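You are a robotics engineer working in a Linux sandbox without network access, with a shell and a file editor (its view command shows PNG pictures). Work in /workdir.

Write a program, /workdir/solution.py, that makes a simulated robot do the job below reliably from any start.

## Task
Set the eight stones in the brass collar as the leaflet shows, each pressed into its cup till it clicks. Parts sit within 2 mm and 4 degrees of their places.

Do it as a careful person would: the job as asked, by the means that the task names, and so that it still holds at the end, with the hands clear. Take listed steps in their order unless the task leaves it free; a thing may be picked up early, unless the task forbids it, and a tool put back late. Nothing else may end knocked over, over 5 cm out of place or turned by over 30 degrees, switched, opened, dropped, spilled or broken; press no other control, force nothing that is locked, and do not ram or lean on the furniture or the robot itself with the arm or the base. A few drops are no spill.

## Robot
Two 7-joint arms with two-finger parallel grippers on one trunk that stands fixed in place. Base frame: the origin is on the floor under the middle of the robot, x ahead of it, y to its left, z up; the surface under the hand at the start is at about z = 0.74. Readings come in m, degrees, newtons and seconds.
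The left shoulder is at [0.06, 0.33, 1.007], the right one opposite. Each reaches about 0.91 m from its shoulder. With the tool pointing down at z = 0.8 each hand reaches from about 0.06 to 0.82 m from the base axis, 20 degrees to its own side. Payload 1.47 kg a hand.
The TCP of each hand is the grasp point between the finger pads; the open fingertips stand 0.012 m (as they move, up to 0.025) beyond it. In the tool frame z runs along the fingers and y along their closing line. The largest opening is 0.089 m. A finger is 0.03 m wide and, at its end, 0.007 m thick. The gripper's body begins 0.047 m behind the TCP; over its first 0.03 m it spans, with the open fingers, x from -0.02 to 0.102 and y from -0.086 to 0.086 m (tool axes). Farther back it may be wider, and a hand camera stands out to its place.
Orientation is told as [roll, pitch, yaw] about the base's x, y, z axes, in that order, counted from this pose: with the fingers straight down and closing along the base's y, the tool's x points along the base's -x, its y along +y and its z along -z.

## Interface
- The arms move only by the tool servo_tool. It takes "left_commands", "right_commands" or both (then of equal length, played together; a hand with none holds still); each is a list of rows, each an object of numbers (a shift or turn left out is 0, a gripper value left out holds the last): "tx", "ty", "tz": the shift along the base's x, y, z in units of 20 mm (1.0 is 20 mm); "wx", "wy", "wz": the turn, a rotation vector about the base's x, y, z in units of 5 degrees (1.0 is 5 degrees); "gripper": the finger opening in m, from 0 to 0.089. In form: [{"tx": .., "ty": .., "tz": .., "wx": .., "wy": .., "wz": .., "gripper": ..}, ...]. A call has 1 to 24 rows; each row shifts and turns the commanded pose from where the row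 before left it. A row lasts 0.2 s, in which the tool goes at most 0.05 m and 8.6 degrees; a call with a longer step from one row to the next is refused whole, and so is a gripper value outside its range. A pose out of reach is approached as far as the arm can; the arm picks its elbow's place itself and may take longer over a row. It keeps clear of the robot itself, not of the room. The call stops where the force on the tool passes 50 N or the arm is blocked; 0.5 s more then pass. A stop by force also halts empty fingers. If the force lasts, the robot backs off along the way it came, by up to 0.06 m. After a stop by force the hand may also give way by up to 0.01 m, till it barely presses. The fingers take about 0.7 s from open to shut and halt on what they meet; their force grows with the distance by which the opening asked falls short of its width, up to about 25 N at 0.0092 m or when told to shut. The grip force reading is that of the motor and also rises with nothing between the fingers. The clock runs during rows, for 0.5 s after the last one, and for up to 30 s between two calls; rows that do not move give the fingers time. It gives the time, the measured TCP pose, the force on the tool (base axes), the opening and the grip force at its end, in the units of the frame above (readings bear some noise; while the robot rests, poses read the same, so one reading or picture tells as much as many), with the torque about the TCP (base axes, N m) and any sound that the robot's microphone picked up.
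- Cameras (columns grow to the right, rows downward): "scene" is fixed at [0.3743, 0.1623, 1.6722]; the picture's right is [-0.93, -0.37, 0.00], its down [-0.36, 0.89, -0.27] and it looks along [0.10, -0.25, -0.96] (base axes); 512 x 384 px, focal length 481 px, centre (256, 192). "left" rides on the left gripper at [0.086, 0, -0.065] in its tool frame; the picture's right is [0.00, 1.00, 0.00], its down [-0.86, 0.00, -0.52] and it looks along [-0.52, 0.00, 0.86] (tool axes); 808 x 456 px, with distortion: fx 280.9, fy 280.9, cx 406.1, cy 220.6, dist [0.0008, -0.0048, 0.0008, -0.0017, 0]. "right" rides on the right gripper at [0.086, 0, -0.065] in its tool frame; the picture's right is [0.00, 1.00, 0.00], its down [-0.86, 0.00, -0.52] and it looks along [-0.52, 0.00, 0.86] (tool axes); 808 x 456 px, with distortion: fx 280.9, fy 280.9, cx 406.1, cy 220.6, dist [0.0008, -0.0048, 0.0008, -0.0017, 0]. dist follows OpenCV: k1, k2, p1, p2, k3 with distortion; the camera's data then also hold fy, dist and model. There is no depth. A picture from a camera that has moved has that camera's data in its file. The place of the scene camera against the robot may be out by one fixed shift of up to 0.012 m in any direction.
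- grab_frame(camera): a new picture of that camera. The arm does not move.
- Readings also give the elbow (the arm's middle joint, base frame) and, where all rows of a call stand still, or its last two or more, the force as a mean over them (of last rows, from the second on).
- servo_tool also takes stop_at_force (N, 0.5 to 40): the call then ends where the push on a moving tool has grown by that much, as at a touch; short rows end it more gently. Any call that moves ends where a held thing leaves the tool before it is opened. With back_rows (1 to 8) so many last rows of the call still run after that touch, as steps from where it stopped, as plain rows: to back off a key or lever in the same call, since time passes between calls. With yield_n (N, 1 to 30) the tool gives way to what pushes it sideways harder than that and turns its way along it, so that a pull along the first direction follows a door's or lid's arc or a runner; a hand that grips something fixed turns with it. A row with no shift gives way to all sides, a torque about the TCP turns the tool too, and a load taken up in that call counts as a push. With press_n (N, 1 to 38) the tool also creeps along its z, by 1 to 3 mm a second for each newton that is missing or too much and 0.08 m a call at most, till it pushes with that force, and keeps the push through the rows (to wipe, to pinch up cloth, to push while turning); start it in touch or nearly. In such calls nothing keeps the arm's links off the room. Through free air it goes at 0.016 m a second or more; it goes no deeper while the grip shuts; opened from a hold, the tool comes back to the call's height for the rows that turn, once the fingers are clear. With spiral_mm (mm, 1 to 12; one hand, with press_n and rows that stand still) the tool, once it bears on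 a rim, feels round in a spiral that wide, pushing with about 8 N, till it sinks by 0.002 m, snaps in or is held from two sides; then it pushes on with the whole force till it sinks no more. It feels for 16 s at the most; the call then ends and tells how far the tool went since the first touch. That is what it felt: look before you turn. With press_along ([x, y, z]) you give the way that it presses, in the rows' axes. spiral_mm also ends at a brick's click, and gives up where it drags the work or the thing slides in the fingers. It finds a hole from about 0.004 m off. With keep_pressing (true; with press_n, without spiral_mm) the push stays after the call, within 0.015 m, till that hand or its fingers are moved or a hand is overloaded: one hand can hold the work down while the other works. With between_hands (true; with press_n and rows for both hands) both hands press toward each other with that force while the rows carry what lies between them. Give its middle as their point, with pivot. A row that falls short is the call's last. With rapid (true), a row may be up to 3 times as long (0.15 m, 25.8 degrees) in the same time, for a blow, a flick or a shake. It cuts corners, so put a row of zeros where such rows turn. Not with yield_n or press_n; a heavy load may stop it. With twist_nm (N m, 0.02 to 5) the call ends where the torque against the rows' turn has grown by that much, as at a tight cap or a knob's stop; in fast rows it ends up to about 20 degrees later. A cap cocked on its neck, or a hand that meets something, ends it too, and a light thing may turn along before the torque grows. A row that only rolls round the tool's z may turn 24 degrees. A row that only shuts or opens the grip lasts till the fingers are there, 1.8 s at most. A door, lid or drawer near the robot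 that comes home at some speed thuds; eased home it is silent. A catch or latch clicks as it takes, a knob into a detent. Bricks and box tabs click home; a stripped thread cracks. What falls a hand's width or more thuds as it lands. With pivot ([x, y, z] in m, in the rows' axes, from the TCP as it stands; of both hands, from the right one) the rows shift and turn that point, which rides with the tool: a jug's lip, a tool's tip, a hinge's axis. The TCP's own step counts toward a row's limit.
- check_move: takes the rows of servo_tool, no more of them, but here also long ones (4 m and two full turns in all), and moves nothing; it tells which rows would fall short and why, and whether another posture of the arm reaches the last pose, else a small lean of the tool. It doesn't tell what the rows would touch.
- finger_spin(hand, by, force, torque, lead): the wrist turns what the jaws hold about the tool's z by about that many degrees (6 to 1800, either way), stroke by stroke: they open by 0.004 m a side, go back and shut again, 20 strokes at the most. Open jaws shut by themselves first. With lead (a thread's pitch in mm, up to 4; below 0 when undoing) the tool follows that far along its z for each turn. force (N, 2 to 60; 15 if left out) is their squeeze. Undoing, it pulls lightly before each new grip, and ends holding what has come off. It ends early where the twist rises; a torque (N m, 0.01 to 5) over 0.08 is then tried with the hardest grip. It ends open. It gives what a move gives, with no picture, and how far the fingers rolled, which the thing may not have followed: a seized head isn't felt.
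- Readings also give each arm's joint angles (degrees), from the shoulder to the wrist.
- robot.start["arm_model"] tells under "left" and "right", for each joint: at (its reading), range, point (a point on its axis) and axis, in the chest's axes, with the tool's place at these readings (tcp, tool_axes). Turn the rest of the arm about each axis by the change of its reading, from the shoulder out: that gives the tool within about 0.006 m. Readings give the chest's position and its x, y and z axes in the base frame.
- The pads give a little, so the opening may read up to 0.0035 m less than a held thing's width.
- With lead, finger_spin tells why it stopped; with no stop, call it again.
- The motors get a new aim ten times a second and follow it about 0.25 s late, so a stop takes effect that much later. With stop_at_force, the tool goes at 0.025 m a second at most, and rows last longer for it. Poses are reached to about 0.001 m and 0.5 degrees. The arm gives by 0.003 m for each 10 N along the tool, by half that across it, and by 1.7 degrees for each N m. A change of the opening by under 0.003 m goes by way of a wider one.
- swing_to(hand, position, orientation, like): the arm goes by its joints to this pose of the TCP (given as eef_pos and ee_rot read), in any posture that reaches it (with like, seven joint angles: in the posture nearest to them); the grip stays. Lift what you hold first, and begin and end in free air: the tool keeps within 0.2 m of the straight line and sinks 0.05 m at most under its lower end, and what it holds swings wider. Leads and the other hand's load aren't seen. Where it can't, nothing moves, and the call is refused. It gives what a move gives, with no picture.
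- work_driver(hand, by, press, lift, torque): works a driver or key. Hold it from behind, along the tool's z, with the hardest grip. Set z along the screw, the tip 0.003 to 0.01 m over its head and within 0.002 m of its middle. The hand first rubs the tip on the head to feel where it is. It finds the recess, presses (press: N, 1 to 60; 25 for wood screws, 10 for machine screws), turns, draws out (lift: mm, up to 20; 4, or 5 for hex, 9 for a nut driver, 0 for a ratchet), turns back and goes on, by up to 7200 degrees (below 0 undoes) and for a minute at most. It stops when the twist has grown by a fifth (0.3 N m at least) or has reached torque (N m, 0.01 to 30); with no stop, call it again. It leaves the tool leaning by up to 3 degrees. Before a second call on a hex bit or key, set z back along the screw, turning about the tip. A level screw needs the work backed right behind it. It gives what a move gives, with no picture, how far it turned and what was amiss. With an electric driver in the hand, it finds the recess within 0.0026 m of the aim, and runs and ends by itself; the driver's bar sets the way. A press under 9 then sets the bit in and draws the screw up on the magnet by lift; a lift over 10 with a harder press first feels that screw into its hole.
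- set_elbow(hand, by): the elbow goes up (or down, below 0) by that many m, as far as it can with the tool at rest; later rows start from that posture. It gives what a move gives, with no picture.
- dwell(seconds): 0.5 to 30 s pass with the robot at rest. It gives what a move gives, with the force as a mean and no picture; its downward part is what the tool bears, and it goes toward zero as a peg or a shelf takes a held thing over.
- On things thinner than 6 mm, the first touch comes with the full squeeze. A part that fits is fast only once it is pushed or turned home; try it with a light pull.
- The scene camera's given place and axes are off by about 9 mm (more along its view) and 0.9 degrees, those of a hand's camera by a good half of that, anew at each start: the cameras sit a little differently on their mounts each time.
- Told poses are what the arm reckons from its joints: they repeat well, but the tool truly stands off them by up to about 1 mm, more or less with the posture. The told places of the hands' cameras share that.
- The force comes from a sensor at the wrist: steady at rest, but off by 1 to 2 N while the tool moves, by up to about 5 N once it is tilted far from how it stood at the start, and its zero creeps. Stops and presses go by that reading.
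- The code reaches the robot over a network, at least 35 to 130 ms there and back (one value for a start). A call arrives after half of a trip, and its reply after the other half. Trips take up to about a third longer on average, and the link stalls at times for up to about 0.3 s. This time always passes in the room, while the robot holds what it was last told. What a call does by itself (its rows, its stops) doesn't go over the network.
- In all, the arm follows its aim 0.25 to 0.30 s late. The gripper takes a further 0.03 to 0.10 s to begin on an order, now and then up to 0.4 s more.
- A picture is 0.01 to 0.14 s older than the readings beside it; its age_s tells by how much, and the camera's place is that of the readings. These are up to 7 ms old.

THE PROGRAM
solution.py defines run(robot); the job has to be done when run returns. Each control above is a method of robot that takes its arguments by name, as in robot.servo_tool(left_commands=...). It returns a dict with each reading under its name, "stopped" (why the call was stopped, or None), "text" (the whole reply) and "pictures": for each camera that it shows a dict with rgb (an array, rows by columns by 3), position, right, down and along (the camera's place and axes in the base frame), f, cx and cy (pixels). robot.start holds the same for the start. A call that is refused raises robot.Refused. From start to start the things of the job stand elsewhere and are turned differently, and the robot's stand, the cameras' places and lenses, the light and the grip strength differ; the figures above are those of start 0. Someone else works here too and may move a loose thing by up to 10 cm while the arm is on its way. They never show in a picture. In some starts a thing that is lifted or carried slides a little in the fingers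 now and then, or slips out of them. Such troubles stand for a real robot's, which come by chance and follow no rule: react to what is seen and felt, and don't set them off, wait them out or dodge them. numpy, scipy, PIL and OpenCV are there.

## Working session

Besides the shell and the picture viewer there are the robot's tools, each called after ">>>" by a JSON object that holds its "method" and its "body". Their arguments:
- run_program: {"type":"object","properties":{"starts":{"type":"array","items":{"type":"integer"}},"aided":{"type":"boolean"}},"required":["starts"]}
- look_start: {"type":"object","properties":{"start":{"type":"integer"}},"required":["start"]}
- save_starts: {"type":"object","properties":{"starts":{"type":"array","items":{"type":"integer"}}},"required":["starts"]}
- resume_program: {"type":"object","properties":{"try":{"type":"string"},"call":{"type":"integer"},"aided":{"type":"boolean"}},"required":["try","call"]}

Start 0 reads:
t: 0.0
left_eef_pos: [0.4289, 0.1725, 1.0382]
left_ee_rot: [0.1, 0.1, 0.0]
left_ft_force: [0.0, 0.0, 0.0]
left_torque: [0.0, 0.0, 0.0]
left_width: 0.0887
left_finger_force: 0.0
left_joint angles: [39.5, -15.5, -14.4, 120.7, -4.0, 74.5, -153.4]
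left_elbow: [0.045, 0.3591, 1.3031]
right_eef_pos: [0.4271, -0.1789, 1.0656]
right_ee_rot: [0.1, -0.2, 0.0]
right_ft_force: [0.0, 0.0, 0.0]
right_torque: [0.0, 0.0, 0.0]
right_width: 0.0887
right_finger_force: 0.0
right_joint angles: [83.1, -27.1, -48.4, 116.6, -20.2, 82.4, -139.2]
right_elbow: [0.0871, -0.4371, 1.2841]
chest position: [0.0, 0.0, 1.0071]
chest axes: [[1.0, 0.0004, 0.0], [-0.0004, 1.0, 0.0], [0.0, 0.0, 1.0]]
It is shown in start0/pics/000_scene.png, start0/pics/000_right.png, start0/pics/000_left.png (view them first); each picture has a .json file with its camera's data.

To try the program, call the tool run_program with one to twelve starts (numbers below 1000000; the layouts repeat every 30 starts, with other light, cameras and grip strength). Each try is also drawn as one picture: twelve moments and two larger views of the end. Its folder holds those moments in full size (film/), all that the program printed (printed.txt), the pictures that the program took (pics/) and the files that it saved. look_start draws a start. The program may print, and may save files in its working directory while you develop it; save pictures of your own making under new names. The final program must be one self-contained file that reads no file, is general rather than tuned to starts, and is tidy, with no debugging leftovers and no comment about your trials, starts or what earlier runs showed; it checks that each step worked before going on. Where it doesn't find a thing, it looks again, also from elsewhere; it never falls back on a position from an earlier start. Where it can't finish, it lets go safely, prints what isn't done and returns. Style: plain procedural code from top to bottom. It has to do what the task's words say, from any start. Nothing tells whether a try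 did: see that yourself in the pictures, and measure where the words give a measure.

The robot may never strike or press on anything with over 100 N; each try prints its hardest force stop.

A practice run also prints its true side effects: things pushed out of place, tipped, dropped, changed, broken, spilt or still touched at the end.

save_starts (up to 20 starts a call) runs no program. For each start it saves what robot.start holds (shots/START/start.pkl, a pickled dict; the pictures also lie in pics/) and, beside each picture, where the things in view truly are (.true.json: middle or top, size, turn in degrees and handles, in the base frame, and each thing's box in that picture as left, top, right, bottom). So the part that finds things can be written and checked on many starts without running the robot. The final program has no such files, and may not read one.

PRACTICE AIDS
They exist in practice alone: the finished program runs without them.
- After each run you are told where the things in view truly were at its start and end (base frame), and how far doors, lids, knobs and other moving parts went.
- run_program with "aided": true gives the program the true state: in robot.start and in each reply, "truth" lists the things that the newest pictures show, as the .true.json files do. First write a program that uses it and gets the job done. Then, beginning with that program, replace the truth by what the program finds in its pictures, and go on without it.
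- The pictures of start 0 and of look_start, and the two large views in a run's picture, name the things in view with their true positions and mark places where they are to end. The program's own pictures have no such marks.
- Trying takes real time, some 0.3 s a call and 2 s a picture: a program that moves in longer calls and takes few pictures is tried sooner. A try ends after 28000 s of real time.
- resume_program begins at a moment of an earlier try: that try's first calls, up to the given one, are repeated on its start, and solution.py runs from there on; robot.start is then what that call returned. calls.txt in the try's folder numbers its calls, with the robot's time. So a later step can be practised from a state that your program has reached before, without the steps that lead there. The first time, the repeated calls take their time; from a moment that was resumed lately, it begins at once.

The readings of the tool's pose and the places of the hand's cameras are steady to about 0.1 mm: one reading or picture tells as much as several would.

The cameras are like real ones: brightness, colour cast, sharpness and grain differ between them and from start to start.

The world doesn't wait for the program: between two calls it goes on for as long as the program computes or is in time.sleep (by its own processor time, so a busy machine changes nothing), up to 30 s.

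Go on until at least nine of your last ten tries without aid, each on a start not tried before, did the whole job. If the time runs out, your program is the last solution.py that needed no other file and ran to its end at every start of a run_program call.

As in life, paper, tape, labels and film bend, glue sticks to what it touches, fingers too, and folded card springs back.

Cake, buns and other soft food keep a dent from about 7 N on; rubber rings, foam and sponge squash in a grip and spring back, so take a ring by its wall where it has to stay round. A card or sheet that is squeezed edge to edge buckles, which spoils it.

```bash
cd /workdir; ls -laR . | head -50; cat start0/pics/*.json; nproc; free -g
```

```text
.:
total 16
drwxr-xr-x  4 agent agent 4096 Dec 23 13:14 .
drwxr-xr-x 22 root  root  4096 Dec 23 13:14 ..
drwxr-xr-x  2 agent agent 4096 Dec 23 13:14 pics
drwxr-xr-x  3 agent agent 4096 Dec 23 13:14 start0

./pics:
total 8
drwxr-xr-x 2 agent agent 4096 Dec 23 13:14 .
drwxr-xr-x 4 agent agent 4096 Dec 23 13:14 ..

./start0:
total 12
drwxr-xr-x 3 agent agent 4096 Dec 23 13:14 .
drwxr-xr-x 4 agent agent 4096 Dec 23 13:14 ..
drwxr-xr-x 2 agent agent 4096 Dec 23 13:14 pics

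./start0/pics:
total 1384
drwxr-xr-x 2 agent agent   4096 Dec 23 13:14 .
drwxr-xr-x 3 agent agent   4096 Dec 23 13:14 ..
-rw-r--r-- 1 agent agent    274 Jan  1  1970 000_left.json
-rw-r--r-- 1 agent agent 554368 Jan  1  1970 000_left.png
-rw-r--r-- 1 agent agent    275 Jan  1  1970 000_right.json
-rw-r--r-- 1 agent agent 543102 Jan  1  1970 000_right.png
-rw-r--r-- 1 agent agent    198 Jan  1  1970 000_scene.json
-rw-r--r-- 1 agent agent 291228 Jan  1  1970 000_scene.png
{"position": [0.3425, 0.1718, 1.1023], "right": [0.0006, 1.0, 0.0023], "down": [0.8568, -0.0018, 0.5158], "along": [0.5158, 0.0017, -0.8568], "f": 280.9, "cx": 406.1, "cy": 220.6, "fy": 280.9, "dist": [0.0008, -0.0048, 0.0008, -0.0017, 0], "model": "radial", "age_s": 0.038}{"position": [0.3407, -0.1796, 1.1305], "right": [0.0006, 1.0, 0.0035], "down": [0.8537, -0.0023, 0.5206], "along": [0.5206, 0.0026, -0.8537], "f": 280.9, "cx": 406.1, "cy": 220.6, "fy": 280.9, "dist": [0.0008, -0.0048, 0.0008, -0.0017, 0], "model": "radial", "age_s": 0.013}{"position": [0.3743, 0.1623, 1.6722], "right": [-0.9279, -0.3727, 0.0], "down": [-0.359, 0.8939, -0.2685], "along": [0.1001, -0.2492, -0.9633], "f": 481.3, "cx": 256.0, "cy": 192.0, "age_s": 0.017}2
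               total        used        free      shared  buff/cache   available
Mem:               3           0           3           0           0           3
Swap:              0           0           0
```

View /workdir/start0/pics/000_scene.png

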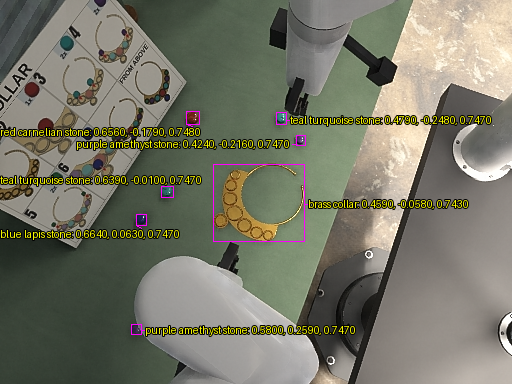

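View /workdir/start0/pics/000_right.png

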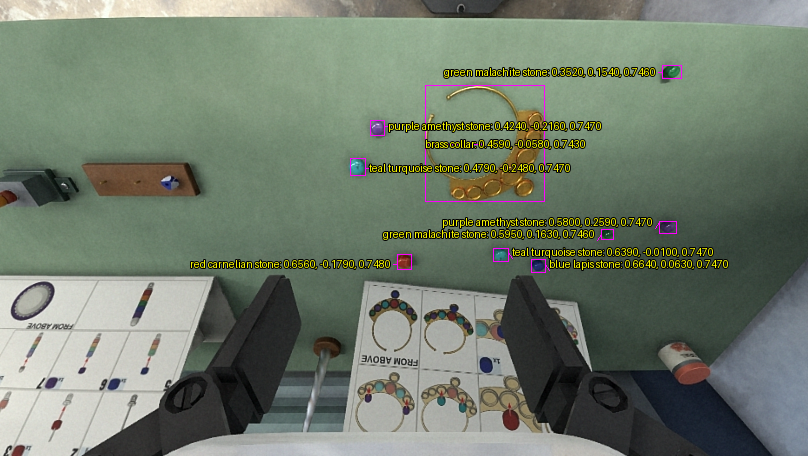

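View /workdir/start0/pics/000_left.png

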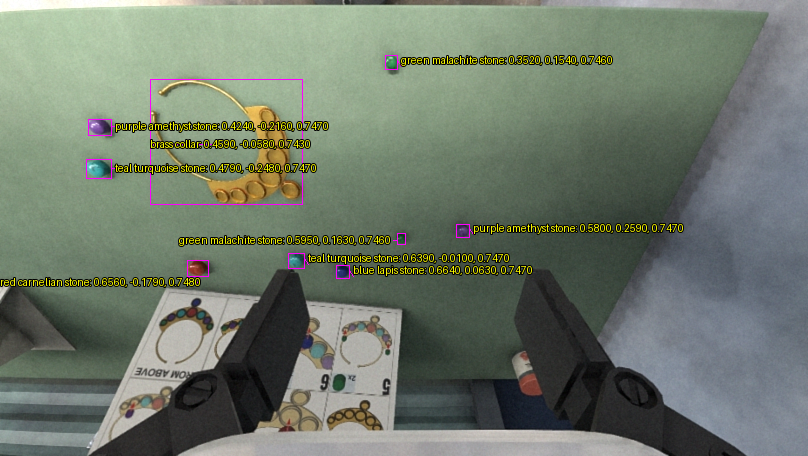

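>>> {"method": "save_starts", "body": {"starts": [0,1,2,3,4,5,6,7,8,9,10,11,12,13,14,15,16,17,18,19]}}

```text
shots/0: start.pkl, pics/000_scene.true.json, pics/000_right.true.json, pics/000_left.true.json
shots/1: start.pkl, pics/000_scene.true.json, pics/000_right.true.json, pics/000_left.true.json
shots/2: start.pkl, pics/000_scene.true.json, pics/000_right.true.json, pics/000_left.true.json
shots/3: start.pkl, pics/000_scene.true.json, pics/000_right.true.json, pics/000_left.true.json
shots/4: start.pkl, pics/000_scene.true.json, pics/000_right.true.json, pics/000_left.true.json
shots/5: start.pkl, pics/000_scene.true.json, pics/000_right.true.json, pics/000_left.true.json
shots/6: start.pkl, pics/000_scene.true.json, pics/000_right.true.json, pics/000_left.true.json
shots/7: start.pkl, pics/000_scene.true.json, pics/000_right.true.json, pics/000_left.true.json
shots/8: start.pkl, pics/000_scene.true.json, pics/000_right.true.json, pics/000_left.true.json
shots/9: start.pkl, pics/000_scene.true.json, pics/000_right.true.json, pics/000_left.true.json
shots/10: start.pkl, pics/000_scene.true.json, pics/000_right.true.json, pics/000_left.true.json
shots/11: start.pkl, pics/000_scene.true.json, pics/000_right.true.json, pics/000_left.true.json
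shots/12: start.pkl, pics/000_scene.true.json, pics/000_right.true.json, pics/000_left.true.json
shots/13: start.pkl, pics/000_scene.true.json, pics/000_right.true.json, pics/000_left.true.json
shots/14: start.pkl, pics/000_scene.true.json, pics/000_right.true.json, pics/000_left.true.json
shots/15: start.pkl, pics/000_scene.true.json, pics/000_right.true.json, pics/000_left.true.json
shots/16: start.pkl, pics/000_scene.true.json, pics/000_right.true.json, pics/000_left.true.json
shots/17: start.pkl, pics/000_scene.true.json, pics/000_right.true.json, pics/000_left.true.json
shots/18: start.pkl, pics/000_scene.true.json, pics/000_right.true.json, pics/000_left.true.json
shots/19: start.pkl, pics/000_scene.true.json, pics/000_right.true.json, pics/000_left.true.json
```

>>> {"method": "look_start", "body": {"start": 1}}

```text
t: 0.0
left_eef_pos: [0.3995, 0.2339, 1.0519]
left_ee_rot: [0.0, 0.0, 0.0]
left_ft_force: [0.0, 0.0, 0.0]
left_torque: [0.0, 0.0, 0.0]
left_width: 0.0889
left_finger_force: 0.0
left_joint angles: [36.3, -25.9, -16.4, 126.7, -7.2, 78.3, -157.1]
left_elbow: [0.002, 0.3909, 1.2931]
right_eef_pos: [0.4393, -0.1468, 1.0604]
right_ee_rot: [0.0, -0.1, 0.0]
right_ft_force: [0.0, 0.0, 0.0]
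right_torque: [0.0, 0.0, 0.0]
right_width: 0.0889
right_finger_force: 0.1
right_joint angles: [86.7, -20.1, -51.7, 113.2, -16.0, 79.9, -140.3]
right_elbow: [0.097, -0.402, 1.2928]
chest position: [0.0001, -0.0002, 1.007]
chest axes: [[1.0, 0.0004, 0.0], [-0.0004, 1.0, 0.0], [0.0, 0.0, 1.0]]
pictures: runs/002_start1/pics/000_scene.png, runs/002_start1/pics/000_right.png, runs/002_start1/pics/000_left.png
```

>>> {"method": "save_starts", "body": {"starts": [20,21,22,23,24,25,26,27,28,29]}}

```text
shots/20: start.pkl, pics/000_scene.true.json, pics/000_right.true.json, pics/000_left.true.json
shots/21: start.pkl, pics/000_scene.true.json, pics/000_right.true.json, pics/000_left.true.json
shots/22: start.pkl, pics/000_scene.true.json, pics/000_right.true.json, pics/000_left.true.json
shots/23: start.pkl, pics/000_scene.true.json, pics/000_right.true.json, pics/000_left.true.json
shots/24: start.pkl, pics/000_scene.true.json, pics/000_right.true.json, pics/000_left.true.json
shots/25: start.pkl, pics/000_scene.true.json, pics/000_right.true.json, pics/000_left.true.json
shots/26: start.pkl, pics/000_scene.true.json, pics/000_right.true.json, pics/000_left.true.json
shots/27: start.pkl, pics/000_scene.true.json, pics/000_right.true.json, pics/000_left.true.json
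shots/28: start.pkl, pics/000_scene.true.json, pics/000_right.true.json, pics/000_left.true.json
shots/29: start.pkl, pics/000_scene.true.json, pics/000_right.true.json, pics/000_left.true.json
```

```bash
cd /workdir; ls shots/0 shots/0/pics; python3 -m json.tool shots/0/pics/000_right.true.json | tr -d ' \n' | sed 's/},{/},\n{/g'; echo; python3 -c "
import pickle
s=pickle.load(open('shots/0/start.pkl','rb'))
for k,v in s.items():
    if k!='pictures': print(k, v)
print({k:{a:(b if a!='rgb' else b.shape) for a,b in v.items()} for k,v in s['pictures'].items()})
"; python3 -c "import cv2,scipy,numpy,sys;print(cv2.__version__,scipy.__version__,numpy.__version__,sys.version)"; pip list 2>/dev/null
```

```text
shots/0:
pics
start.pkl

shots/0/pics:
000_left.json
000_left.png
000_left.true.json
000_right.json
000_right.png
000_right.true.json
000_scene.json
000_scene.png
000_scene.true.json
{"time_s":0.0,"things":[{"name":"brasscollar","centre":[0.459,-0.058,0.743],"size":[0.164,0.198,0.007],"yaw":140.0,"tilt":0,"foot_top_z":[0.739,0.746],"box":[425,85,544,201]},
{"name":"redcarnelianstone","centre":[0.656,-0.179,0.748],"size":[0.026,0.026,0.015],"yaw":-137.0,"tilt":0,"foot_top_z":[0.74,0.755],"box":[397,254,411,269]},
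{"name":"tealturquoisestone","centre":[0.639,-0.01,0.747],"size":[0.022,0.022,0.015],"yaw":-60.0,"tilt":0,"foot_top_z":[0.74,0.755],"box":[493,248,508,261]},
{"name":"tealturquoisestone","centre":[0.479,-0.248,0.747],"size":[0.022,0.022,0.015],"yaw":101.0,"tilt":0,"foot_top_z":[0.74,0.755],"box":[350,158,365,175]},
{"name":"purpleamethyststone","centre":[0.424,-0.216,0.747],"size":[0.018,0.018,0.014],"yaw":-45.0,"tilt":0,"foot_top_z":[0.74,0.754],"box":[370,120,384,135]},
{"name":"purpleamethyststone","centre":[0.58,0.259,0.747],"size":[0.018,0.018,0.014],"yaw":-20.0,"tilt":0,"foot_top_z":[0.74,0.754],"box":[659,221,676,233]},
{"name":"greenmalachitestone","centre":[0.595,0.163,0.746],"size":[0.014,0.014,0.013],"yaw":-41.0,"tilt":0,"foot_top_z":[0.74,0.753],"box":[601,229,613,239]},
{"name":"greenmalachitestone","centre":[0.352,0.154,0.746],"size":[0.014,0.014,0.013],"yaw":-17.0,"tilt":0,"foot_top_z":[0.74,0.753],"box":[662,65,681,78]},
{"name":"bluelapisstone","centre":[0.664,0.063,0.747],"size":[0.02,0.02,0.014],"yaw":-114.0,"tilt":0,"foot_top_z":[0.74,0.754],"box":[531,259,545,272]}]}
stopped None
text t: 0.0
left_eef_pos: [0.4289, 0.1725, 1.0382]
left_ee_rot: [0.1, 0.1, 0.0]
left_ft_force: [0.0, 0.0, 0.0]
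left_torque: [0.0, 0.0, 0.0]
left_width: 0.0887
left_finger_force: 0.0
left_joint angles: [39.5, -15.5, -14.4, 120.7, -4.0, 74.5, -153.4]
left_elbow: [0.045, 0.3591, 1.3031]
right_eef_pos: [0.4271, -0.1789, 1.0656]
right_ee_rot: [0.1, -0.2, 0.0]
right_ft_force: [0.0, 0.0, 0.0]
right_torque: [0.0, 0.0, 0.0]
right_width: 0.0887
right_finger_force: 0.0
right_joint angles: [83.1, -27.1, -48.4, 116.6, -20.2, 82.4, -139.2]
right_elbow: [0.0871, -0.4371, 1.2841]
chest position: [0.0, 0.0, 1.0071]
chest axes: [[1.0, 0.0004, 0.0], [-0.0004, 1.0, 0.0], [0.0, 0.0, 1.0]]
t 0.0
left_eef_pos [0.4289, 0.1725, 1.0382]
left_ee_rot [0.1, 0.1, 0.0]
left_ft_force [0.0, 0.0, 0.0]
left_torque [0.0, 0.0, 0.0]
left_width 0.0887
left_finger_force 0.0
left_joint angles [39.5, -15.5, -14.4, 120.7, -4.0, 74.5, -153.4]
left_elbow [0.045, 0.3591, 1.3031]
right_eef_pos [0.4271, -0.1789, 1.0656]
right_ee_rot [0.1, -0.2, 0.0]
right_ft_force [0.0, 0.0, 0.0]
right_torque [0.0, 0.0, 0.0]
right_width 0.0887
right_finger_force 0.0
right_joint angles [83.1, -27.1, -48.4, 116.6, -20.2, 82.4, -139.2]
right_elbow [0.0871, -0.4371, 1.2841]
chest position [0.0, 0.0, 1.0071]
chest axes [[1.0, 0.0004, 0.0], [-0.0004, 1.0, 0.0], [0.0, 0.0, 1.0]]
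arm_model {'left': {'at': [39.47, -15.52, -14.39, 120.69, -3.95, 74.53, -153.41], 'range': [[-175.0, 175.0], [-116.0, 118.0], [-175.0, 175.0], [-3.0, 181.0], [-175.0, 175.0], [-95.0, 178.0], [-175.0, 175.0]], 'point': [[0.06, 0.33, 0.0], [0.06, 0.33, 0.0], [-0.0005, 0.3798, 0.2823], [0.0456, 0.3588, 0.2959], [0.3614, 0.2062, 0.2783], [0.3614, 0.2062, 0.2783], [0.4291, 0.1722, 0.1811]], 'axis': [[0.0, 0.0, -1.0], [0.6357, 0.7719, 0.0], [0.2065, -0.1701, -0.9636], [0.431, 0.8999, -0.0665], [-0.8608, 0.4321, 0.2689], [0.4486, 0.8937, -0.0001], [0.002, -0.0009, 1.0]], 'slides': [False, False, False, False, False, False, False], 'tcp': [0.4288, 0.1723, 0.0313], 'tool_axes': [[-1.0, 0.0012, 0.002], [0.0012, 1.0, 0.0009], [-0.002, 0.0009, -1.0]]}, 'right': {'at': [83.14, -27.14, -48.41, 116.59, -20.16, 82.43, -139.2], 'range': [[-175.0, 175.0], [-116.0, 118.0], [-175.0, 175.0], [-3.0, 181.0], [-175.0, 175.0], [-95.0, 178.0], [-175.0, 175.0]], 'point': [[0.06, -0.33, 0.0], [0.06, -0.33, 0.0], [0.044, -0.4627, 0.2607], [0.0867, -0.4366, 0.2766], [0.3686, -0.2291, 0.3052], [0.3686, -0.2291, 0.3052], [0.4265, -0.1793, 0.2085]], 'axis': [[0.0, 0.0, 1.0], [-0.9928, 0.1195, 0.0], [-0.0545, -0.453, 0.8899], [-0.5795, 0.7401, 0.3412], [0.7516, 0.6472, -0.1274], [-0.6526, 0.7577, -0.0006], [0.0036, 0.0023, -1.0]], 'slides': [False, False, False, False, False, False, False], 'tcp': [0.427, -0.1789, 0.0587], 'tool_axes': [[-1.0, 0.0011, -0.0036], [0.0011, 1.0, 0.0023], [0.0036, 0.0023, -1.0]]}}
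{'scene': {'position': array([0.3743, 0.1623, 1.6722]), 'right': array([-0.9279, -0.3727,  0.    ]), 'down': array([-0.359 ,  0.8939, -0.2685]), 'along': array([ 0.1001, -0.2492, -0.9633]), 'f': 481.3, 'cx': 256.0, 'cy': 192.0, 'age_s': 0.017, 'rgb': (384, 512, 3)}, 'right': {'position': array([ 0.3407, -0.1796,  1.1305]), 'right': array([6.0e-04, 1.0e+00, 3.5e-03]), 'down': array([ 0.8537, -0.0023,  0.5206]), 'along': array([ 0.5206,  0.0026, -0.8537]), 'f': 280.9, 'cx': 406.1, 'cy': 220.6, 'fy': 280.9, 'dist': array([ 0.0008, -0.0048,  0.0008, -0.0017,  0.    ]), 'model': 'radial', 'age_s': 0.013, 'rgb': (456, 808, 3)}, 'left': {'position': array([0.3425, 0.1718, 1.1023]), 'right': array([6.0e-04, 1.0e+00, 2.3e-03]), 'down': array([ 0.8568, -0.0018,  0.5158]), 'along': array([ 0.5158,  0.0017, -0.8568]), 'f': 280.9, 'cx': 406.1, 'cy': 220.6, 'fy': 280.9, 'dist': array([ 0.0008, -0.0048,  0.0008, -0.0017,  0.    ]), 'model': 'radial', 'age_s': 0.038, 'rgb': (456, 808, 3)}}
4.12.0 1.16.1 2.3.5 3.13.15 (main, Aug  5 2026, 12:25:43) [GCC 15.3.0]
```

View /workdir/runs/002_start1/pics/000_scene.png

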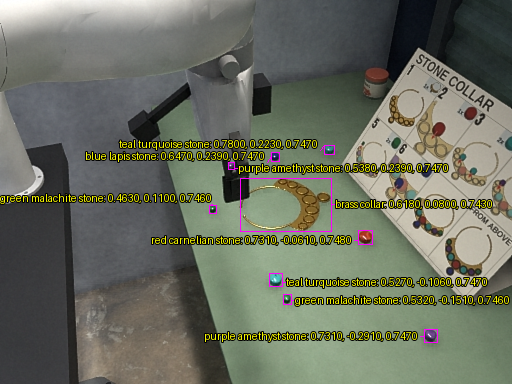

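```bash
cd /workdir; mkdir -p dev; cat > dev/survey.py <<'E'
import json,pickle,numpy as np,cv2
for s in range(30):
    T={}
    for c in ['scene','left','right']:
        for t in json.load(open(f'shots/{s}/pics/000_{c}.true.json'))['things']:
            T[(t['name'],tuple(t['centre']))]=t
    st=pickle.load(open(f'shots/{s}/start.pkl','rb'))
    print(s,len(T),'L',st['left_eef_pos'],'R',st['right_eef_pos'],'cam',st['pictures']['scene']['position'],st['pictures']['left']['f'],st['pictures']['left']['rgb'].shape,st['pictures']['scene']['rgb'].shape,st['chest position'])
    print('    ',' | '.join(f"{t['name'].split()[0]} {t['centre'][0]:.2f},{t['centre'][1]:.2f} {t['size'][0]*1000:.0f}x{t['size'][1]*1000:.0f}x{t['size'][2]*1000:.0f}"+(f" yaw{t['yaw']} z{t['foot_top_z']}" if 'collar' in t['name'] else '') for k,t in sorted(T.items())))
for c,nm in (('scene','a'),('left','b')):
  for h in range(2):
    ims=[cv2.resize(cv2.imread(f'shots/{s}/pics/000_{c}.png'),(512,384) if c=='scene' else (606,342)) for s in range(h*15,h*15+15)]
    if c=='scene':
        ims.append(ims[0]*0)
        cv2.imwrite(f'dev/m_{nm}{h}.png',np.vstack([np.hstack(ims[i:i+4]) for i in range(0,16,4)]))
    else: cv2.imwrite(f'dev/m_{nm}{h}.png',np.vstack([np.hstack(ims[i:i+3]) for i in range(0,15,3)]))
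E
python3 dev/survey.py
```

```text
0 9 L [0.4289, 0.1725, 1.0382] R [0.4271, -0.1789, 1.0656] cam [0.3743 0.1623 1.6722] 280.9 (456, 808, 3) (384, 512, 3) [0.0, 0.0, 1.0071]
     blue 0.66,0.06 20x20x14 | brass 0.46,-0.06 164x198x7 yaw140.0 z[0.739, 0.746] | green 0.35,0.15 14x14x13 | green 0.59,0.16 14x14x13 | purple 0.42,-0.22 18x18x14 | purple 0.58,0.26 18x18x14 | red 0.66,-0.18 26x26x15 | teal 0.48,-0.25 22x22x15 | teal 0.64,-0.01 22x22x15
1 9 L [0.3995, 0.2339, 1.0519] R [0.4393, -0.1468, 1.0604] cam [ 0.3391 -0.6244  1.4696] 280.9 (456, 808, 3) (384, 512, 3) [0.0001, -0.0002, 1.007]
     blue 0.65,0.24 20x20x14 | brass 0.62,0.08 164x198x7 yaw87.0 z[0.739, 0.746] | green 0.46,0.11 14x14x13 | green 0.53,-0.15 14x14x13 | purple 0.54,0.24 18x18x14 | purple 0.73,-0.29 18x18x14 | red 0.73,-0.06 26x26x15 | teal 0.53,-0.11 22x22x15 | teal 0.78,0.22 22x22x15
2 9 L [0.3888, 0.2507, 1.0644] R [0.3839, -0.0731, 1.0806] cam [0.3271 0.096  1.6962] 280.9 (456, 808, 3) (384, 512, 3) [0.0001, 0.0001, 1.007]
     blue 0.41,0.13 20x20x14 | brass 0.58,-0.03 164x198x7 yaw175.0 z[0.739, 0.746] | green 0.48,0.26 14x14x13 | green 0.53,-0.23 14x14x13 | purple 0.55,0.23 18x18x14 | purple 0.73,-0.15 18x18x14 | red 0.42,-0.06 26x26x15 | teal 0.42,0.01 22x22x15 | teal 0.58,0.28 22x22x15
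3 10 L [0.4289, 0.1741, 1.0118] R [0.4365, -0.153, 1.025] cam [ 0.0597 -0.8178  1.1287] 280.9 (456, 808, 3) (384, 512, 3) [-0.0, 0.0, 1.007]
     blue 0.32,0.10 20x20x14 | brass 0.44,-0.07 164x198x7 yaw-151.0 z[0.739, 0.746] | green 0.51,-0.31 14x14x13 | green 0.61,-0.05 14x14x13 | leaflet 0.75,-0.01 420x193x265 | purple 0.46,0.12 18x18x14 | purple 0.60,-0.12 18x18x14 | red 0.33,-0.40 26x26x15 | teal 0.53,-0.26 22x22x15 | teal 0.69,0.29 22x22x15
4 12 L [0.4003, 0.2322, 1.0824] R [0.5065, -0.2354, 0.9924] cam [ 0.1217 -0.6015  1.2785] 280.9 (456, 808, 3) (384, 512, 3) [-0.0002, 0.0002, 1.007]
     blue 0.62,-0.00 20x20x14 | brass 0.41,0.09 164x198x7 yaw-97.0 z[0.739, 0.746] | chipped 0.45,-0.57 18x17x13 | green 0.34,-0.05 14x14x13 | green 0.58,0.18 14x14x13 | leaflet 0.77,-0.04 420x193x265 | purple 0.45,-0.17 18x18x14 | purple 0.62,0.08 18x18x14 | red 0.60,-0.17 26x26x15 | ring 0.85,-0.40 60x60x172 | teal 0.46,-0.12 22x22x15 | teal 0.55,-0.09 22x22x15
5 13 L [0.4462, 0.1227, 0.9906] R [0.505, -0.2855, 0.9791] cam [ 0.0705 -0.7281  1.2525] 280.9 (456, 808, 3) (384, 512, 3) [0.0002, -0.0002, 1.007]
     bead 0.50,-0.57 150x50x20 | blue 0.46,0.13 20x20x14 | brass 0.50,-0.06 164x198x7 yaw-91.0 z[0.739, 0.746] | chipped 0.50,-0.52 18x17x13 | green 0.33,-0.05 14x14x13 | green 0.72,-0.25 14x14x13 | leaflet 0.77,0.14 420x193x265 | purple 0.37,0.25 18x18x14 | purple 0.60,-0.21 18x18x14 | red 0.52,-0.21 26x26x15 | ring 0.90,-0.35 60x60x172 | teal 0.50,0.06 22x22x15 | teal 0.68,-0.16 22x22x15
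6 11 L [0.5574, 0.3431, 1.0237] R [0.5549, -0.0855, 1.012] cam [0.2864 0.0696 1.6433] 280.9 (456, 808, 3) (384, 512, 3) [0.0001, 0.0, 1.0068]
     blue 0.48,0.26 20x20x14 | brass 0.61,0.15 164x198x7 yaw-10.0 z[0.739, 0.746] | chipped 0.60,-0.42 18x17x13 | green 0.58,-0.20 14x14x13 | green 0.65,0.01 14x14x13 | leaflet 0.89,0.10 420x193x265 | purple 0.63,-0.10 18x18x14 | purple 0.65,0.39 18x18x14 | red 0.51,-0.15 26x26x15 | teal 0.59,0.34 22x22x15 | teal 0.67,-0.08 22x22x15
7 11 L [0.3793, 0.0984, 1.0708] R [0.6034, -0.2596, 0.9982] cam [ 0.4262 -0.9024  1.0986] 280.9 (456, 808, 3) (384, 512, 3) [0.0001, 0.0001, 1.007]
     blue 0.48,0.05 20x20x14 | brass 0.61,-0.07 164x198x7 yaw178.0 z[0.739, 0.746] | chipped 0.55,-0.62 18x17x13 | green 0.49,-0.16 14x14x13 | green 0.65,0.09 14x14x13 | leaflet 0.88,0.00 420x193x265 | purple 0.40,0.11 18x18x14 | purple 0.52,-0.32 18x18x14 | red 0.72,-0.33 26x26x15 | teal 0.41,0.06 22x22x15 | teal 0.43,-0.17 22x22x15
8 10 L [0.4546, 0.2011, 1.0343] R [0.4469, -0.1218, 0.9926] cam [ 0.1443 -0.5561  1.3701] 280.9 (456, 808, 3) (384, 512, 3) [0.0002, -0.0001, 1.0071]
     blue 0.45,0.15 20x20x14 | brass 0.50,-0.04 164x198x7 yaw88.0 z[0.739, 0.746] | green 0.54,0.18 14x14x13 | green 0.69,-0.11 14x14x13 | leaflet 0.83,-0.06 420x193x265 | purple 0.56,0.11 18x18x14 | purple 0.57,-0.17 18x18x14 | red 0.52,-0.30 26x26x15 | teal 0.47,-0.20 22x22x15 | teal 0.66,0.20 22x22x15
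9 9 L [0.4099, 0.3316, 1.0821] R [0.3862, -0.0678, 1.0731] cam [ 0.0218 -0.5491  1.142 ] 280.9 (456, 808, 3) (384, 512, 3) [-0.0, 0.0, 1.007]
     blue 0.52,0.15 20x20x14 | brass 0.62,0.01 164x198x7 yaw-8.0 z[0.739, 0.746] | green 0.49,-0.16 14x14x13 | green 0.61,0.31 14x14x13 | purple 0.46,0.05 18x18x14 | purple 0.69,0.27 18x18x14 | red 0.60,-0.17 26x26x15 | teal 0.74,0.40 22x22x15 | teal 0.76,0.03 22x22x15
10 9 L [0.3614, 0.2882, 1.0821] R [0.4546, -0.0843, 1.0514] cam [ 0.3038 -0.6703  1.3615] 280.9 (456, 808, 3) (384, 512, 3) [0.0002, -0.0001, 1.0068]
     blue 0.52,0.28 20x20x14 | brass 0.58,0.00 164x198x7 yaw-7.0 z[0.739, 0.746] | green 0.70,0.31 14x14x13 | green 0.77,-0.18 14x14x13 | purple 0.44,0.06 18x18x14 | purple 0.49,0.22 18x18x14 | red 0.69,-0.27 26x26x15 | teal 0.56,-0.16 22x22x15 | teal 0.70,0.15 22x22x15
11 10 L [0.4164, 0.2021, 1.0697] R [0.4389, -0.1473, 0.9901] cam [ 0.2317 -0.7259  1.301 ] 280.9 (456, 808, 3) (384, 512, 3) [-0.0, -0.0001, 1.007]
     blue 0.59,0.13 20x20x14 | brass 0.57,-0.01 164x198x7 yaw0.0 z[0.739, 0.746] | green 0.40,-0.25 14x14x13 | green 0.48,0.20 14x14x13 | leaflet 0.83,-0.11 420x193x265 | purple 0.51,0.24 18x18x14 | purple 0.51,-0.20 18x18x14 | red 0.64,-0.21 26x26x15 | teal 0.35,-0.36 22x22x15 | teal 0.63,0.15 22x22x15
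12 9 L [0.5633, 0.3409, 1.022] R [0.4577, -0.0716, 1.0255] cam [0.3561 0.2857 1.7505] 280.9 (456, 808, 3) (384, 512, 3) [-0.0, 0.0001, 1.0069]
     blue 0.52,0.20 20x20x14 | brass 0.60,0.01 164x198x7 yaw-124.0 z[0.739, 0.746] | green 0.48,0.22 14x14x13 | green 0.59,-0.16 14x14x13 | purple 0.41,-0.30 18x18x14 | purple 0.63,0.19 18x18x14 | red 0.44,-0.05 26x26x15 | teal 0.42,-0.15 22x22x15 | teal 0.54,0.34 22x22x15
13 10 L [0.453, 0.2772, 1.0174] R [0.361, -0.1507, 1.0813] cam [ 0.135  -0.6304  1.3961] 280.9 (456, 808, 3) (384, 512, 3) [-0.0001, -0.0001, 1.0069]
     blue 0.48,0.22 20x20x14 | brass 0.49,0.02 164x198x7 yaw0.0 z[0.739, 0.746] | green 0.48,-0.20 14x14x13 | green 0.62,0.06 14x14x13 | leaflet 0.78,0.04 420x193x265 | purple 0.34,0.10 18x18x14 | purple 0.66,-0.22 18x18x14 | red 0.49,-0.26 26x26x15 | teal 0.57,-0.33 22x22x15 | teal 0.70,0.31 22x22x15
14 9 L [0.3752, 0.271, 1.0822] R [0.4765, -0.1287, 1.0483] cam [ 0.1536 -0.915   1.4647] 280.9 (456, 808, 3) (384, 512, 3) [0.0002, 0.0, 1.0069]
     blue 0.62,0.22 20x20x14 | brass 0.58,0.05 164x198x7 yaw81.0 z[0.739, 0.746] | green 0.44,-0.04 14x14x13 | green 0.71,0.28 14x14x13 | purple 0.60,0.36 18x18x14 | purple 0.68,-0.25 18x18x14 | red 0.67,-0.09 26x26x15 | teal 0.63,-0.30 22x22x15 | teal 0.70,0.23 22x22x15
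15 11 L [0.3787, 0.266, 1.0708] R [0.4462, -0.1211, 1.0021] cam [0.2672 0.1176 1.6918] 280.9 (456, 808, 3) (384, 512, 3) [0.0, -0.0001, 1.0068]
     bead 0.55,-0.47 150x50x20 | blue 0.68,0.28 20x20x14 | brass 0.51,0.12 164x198x7 yaw-167.0 z[0.739, 0.746] | chipped 0.55,-0.42 18x17x13 | green 0.68,0.05 14x14x13 | green 0.72,-0.14 14x14x13 | purple 0.46,-0.16 18x18x14 | purple 0.55,0.31 18x18x14 | red 0.55,-0.09 26x26x15 | teal 0.64,0.23 22x22x15 | teal 0.69,-0.01 22x22x15
16 10 L [0.4324, 0.1664, 1.0434] R [0.4417, -0.1387, 1.0242] cam [ 0.2583 -0.6927  1.4368] 280.9 (456, 808, 3) (384, 512, 3) [-0.0002, 0.0002, 1.0071]
     blue 0.33,0.10 20x20x14 | brass 0.51,-0.01 164x198x7 yaw-74.0 z[0.739, 0.746] | green 0.36,0.01 14x14x13 | green 0.43,-0.14 14x14x13 | leaflet 0.75,-0.05 420x193x265 | purple 0.53,0.20 18x18x14 | purple 0.62,-0.33 18x18x14 | red 0.58,-0.22 26x26x15 | teal 0.42,-0.27 22x22x15 | teal 0.54,0.32 22x22x15
17 9 L [0.4369, 0.1527, 1.0191] R [0.4154, -0.2044, 1.0392] cam [ 0.5101 -0.5222  1.5879] 280.9 (456, 808, 3) (384, 512, 3) [0.0001, -0.0001, 1.007]
     blue 0.60,0.23 20x20x14 | brass 0.65,-0.00 164x198x7 yaw77.0 z[0.739, 0.746] | green 0.69,0.13 14x14x13 | green 0.81,0.06 14x14x13 | purple 0.55,-0.26 18x18x14 | purple 0.59,0.15 18x18x14 | red 0.61,-0.20 26x26x15 | teal 0.57,-0.14 22x22x15 | teal 0.70,-0.28 22x22x15
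18 10 L [0.4002, 0.2314, 1.0662] R [0.4545, -0.0869, 1.0349] cam [ 0.2871 -0.479   1.5908] 280.9 (456, 808, 3) (384, 512, 3) [0.0002, -0.0001, 1.007]
     blue 0.67,0.06 20x20x14 | brass 0.46,0.17 164x198x7 yaw-150.0 z[0.739, 0.746] | green 0.59,-0.14 14x14x13 | green 0.66,0.10 14x14x13 | leaflet 0.86,-0.09 420x193x265 | purple 0.43,-0.10 18x18x14 | purple 0.67,0.17 18x18x14 | red 0.49,-0.19 26x26x15 | teal 0.46,-0.06 22x22x15 | teal 0.69,-0.29 22x22x15
19 10 L [0.4415, 0.1396, 0.9845] R [0.4347, -0.1579, 0.9888] cam [ 0.1955 -0.031   1.7231] 280.9 (456, 808, 3) (384, 512, 3) [0.0001, -0.0001, 1.0069]
     blue 0.37,0.08 20x20x14 | brass 0.35,-0.08 164x198x7 yaw-20.0 z[0.739, 0.746] | green 0.31,-0.24 14x14x13 | green 0.43,0.24 14x14x13 | leaflet 0.76,0.08 420x193x265 | purple 0.47,-0.24 18x18x14 | purple 0.54,0.28 18x18x14 | red 0.41,-0.24 26x26x15 | teal 0.40,-0.31 22x22x15 | teal 0.59,0.12 22x22x15
20 10 L [0.4407, 0.3972, 0.983] R [0.4577, -0.0689, 1.019] cam [ 0.0602 -0.6446  1.0812] 280.9 (456, 808, 3) (384, 512, 3) [-0.0001, -0.0001, 1.007]
     blue 0.53,0.33 20x20x14 | brass 0.50,0.09 164x198x7 yaw-110.0 z[0.739, 0.746] | green 0.44,0.29 14x14x13 | green 0.55,-0.15 14x14x13 | leaflet 0.85,-0.04 420x193x265 | purple 0.50,-0.19 18x18x14 | purple 0.58,-0.06 18x18x14 | red 0.60,-0.27 26x26x15 | teal 0.64,0.31 22x22x15 | teal 0.66,-0.01 22x22x15
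21 10 L [0.4478, 0.2729, 1.0376] R [0.4466, -0.1202, 0.9985] cam [0.2889 0.1062 1.7254] 280.9 (456, 808, 3) (384, 512, 3) [0.0, 0.0, 1.007]
     blue 0.36,0.17 20x20x14 | brass 0.41,-0.02 164x198x7 yaw54.0 z[0.739, 0.746] | green 0.60,-0.21 14x14x13 | green 0.62,0.29 14x14x13 | leaflet 0.82,0.06 420x193x265 | purple 0.35,-0.18 18x18x14 | purple 0.65,0.22 18x18x14 | red 0.59,-0.16 26x26x15 | teal 0.39,-0.26 22x22x15 | teal 0.63,0.14 22x22x15
22 11 L [0.5599, 0.3521, 1.0197] R [0.4553, -0.0811, 1.0008] cam [ 0.1439 -0.7642  1.2189] 280.9 (456, 808, 3) (384, 512, 3) [-0.0001, -0.0, 1.0069]
     blue 0.68,0.27 20x20x14 | brass 0.38,-0.00 164x198x7 yaw-26.0 z[0.739, 0.746] | coral 0.86,0.43 62x62x67 | green 0.36,0.17 14x14x13 | green 0.53,0.06 14x14x13 | leaflet 0.69,-0.05 420x193x265 | purple 0.49,0.21 18x18x14 | purple 0.53,-0.25 18x18x14 | red 0.42,-0.20 26x26x15 | teal 0.34,0.23 22x22x15 | teal 0.42,-0.34 22x22x15
23 9 L [0.48, 0.2349, 0.9935] R [0.4423, -0.1365, 1.0627] cam [ 0.3558 -0.7128  1.389 ] 280.9 (456, 808, 3) (384, 512, 3) [0.0001, 0.0, 1.0071]
     blue 0.57,0.23 20x20x14 | brass 0.66,0.09 164x198x7 yaw180.0 z[0.739, 0.746] | green 0.48,0.05 14x14x13 | green 0.68,-0.33 14x14x13 | purple 0.68,-0.16 18x18x14 | purple 0.81,0.17 18x18x14 | red 0.56,-0.16 26x26x15 | teal 0.61,-0.15 22x22x15 | teal 0.77,-0.33 22x22x15
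24 11 L [0.4666, 0.2078, 0.9735] R [0.4098, -0.2159, 1.0393] cam [ 0.2373 -0.7209  1.3084] 280.9 (456, 808, 3) (384, 512, 3) [0.0, -0.0001, 1.0071]
     blue 0.52,0.07 20x20x14 | brass 0.37,0.03 164x198x7 yaw-174.0 z[0.739, 0.746] | chipped 0.45,-0.52 18x17x13 | green 0.38,-0.12 14x14x13 | green 0.58,0.12 14x14x13 | leaflet 0.73,0.07 420x193x265 | purple 0.44,0.31 18x18x14 | purple 0.59,-0.28 18x18x14 | red 0.40,-0.26 26x26x15 | teal 0.42,-0.33 22x22x15 | teal 0.47,-0.16 22x22x15
25 9 L [0.4891, 0.3117, 0.984] R [0.4461, -0.1225, 0.9932] cam [ 0.0485 -0.6733  1.0924] 280.9 (456, 808, 3) (384, 512, 3) [-0.0, -0.0001, 1.0068]
     blue 0.60,0.24 20x20x14 | brass 0.47,-0.00 164x198x7 yaw79.0 z[0.739, 0.746] | green 0.60,0.15 14x14x13 | green 0.64,0.00 14x14x13 | purple 0.39,-0.26 18x18x14 | purple 0.63,-0.06 18x18x14 | red 0.64,-0.13 26x26x15 | teal 0.44,0.18 22x22x15 | teal 0.68,-0.12 22x22x15
26 10 L [0.4909, 0.3953, 1.0187] R [0.458, -0.0666, 1.0325] cam [0.2351 0.1244 1.7296] 280.9 (456, 808, 3) (384, 512, 3) [-0.0002, 0.0001, 1.0072]
     blue 0.59,0.34 20x20x14 | brass 0.56,0.11 164x198x7 yaw-97.0 z[0.739, 0.746] | green 0.42,-0.02 14x14x13 | green 0.52,0.24 14x14x13 | leaflet 0.84,0.20 420x193x265 | purple 0.45,-0.25 18x18x14 | purple 0.64,0.39 18x18x14 | red 0.66,-0.07 26x26x15 | teal 0.43,0.35 22x22x15 | teal 0.50,-0.09 22x22x15
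27 9 L [0.3776, 0.2687, 1.0819] R [0.4463, -0.1223, 1.0199] cam [ 0.2447 -0.7458  1.077 ] 280.9 (456, 808, 3) (384, 512, 3) [0.0, -0.0001, 1.007]
     blue 0.53,0.28 20x20x14 | brass 0.60,-0.10 164x198x7 yaw-141.0 z[0.739, 0.746] | green 0.42,-0.24 14x14x13 | green 0.46,0.29 14x14x13 | purple 0.41,0.11 18x18x14 | purple 0.42,-0.16 18x18x14 | red 0.57,-0.27 26x26x15 | teal 0.43,-0.07 22x22x15 | teal 0.54,0.34 22x22x15
28 10 L [0.5532, 0.3549, 1.0264] R [0.4521, -0.1003, 1.0319] cam [ 0.2607 -0.5843  1.2227] 280.9 (456, 808, 3) (384, 512, 3) [-0.0, 0.0001, 1.0071]
     blue 0.50,0.23 20x20x14 | brass 0.55,0.06 164x198x7 yaw151.0 z[0.739, 0.746] | green 0.36,0.02 14x14x13 | green 0.62,0.24 14x14x13 | leaflet 0.82,0.03 420x193x265 | purple 0.52,0.28 18x18x14 | purple 0.60,-0.20 18x18x14 | red 0.54,-0.15 26x26x15 | teal 0.49,-0.20 22x22x15 | teal 0.65,0.29 22x22x15
29 11 L [0.3625, 0.2876, 1.0822] R [0.4485, -0.1129, 1.0157] cam [ 0.1236 -0.5661  1.3937] 280.9 (456, 808, 3) (384, 512, 3) [-0.0001, -0.0, 1.0068]
     blue 0.34,0.21 20x20x14 | brass 0.39,0.03 164x198x7 yaw-100.0 z[0.739, 0.746] | chipped 0.45,-0.47 18x17x13 | green 0.42,0.28 14x14x13 | green 0.60,-0.07 14x14x13 | leaflet 0.78,0.05 420x193x265 | purple 0.42,-0.20 18x18x14 | purple 0.46,0.21 18x18x14 | red 0.62,-0.21 26x26x15 | teal 0.38,-0.12 22x22x15 | teal 0.52,0.19 22x22x15
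```

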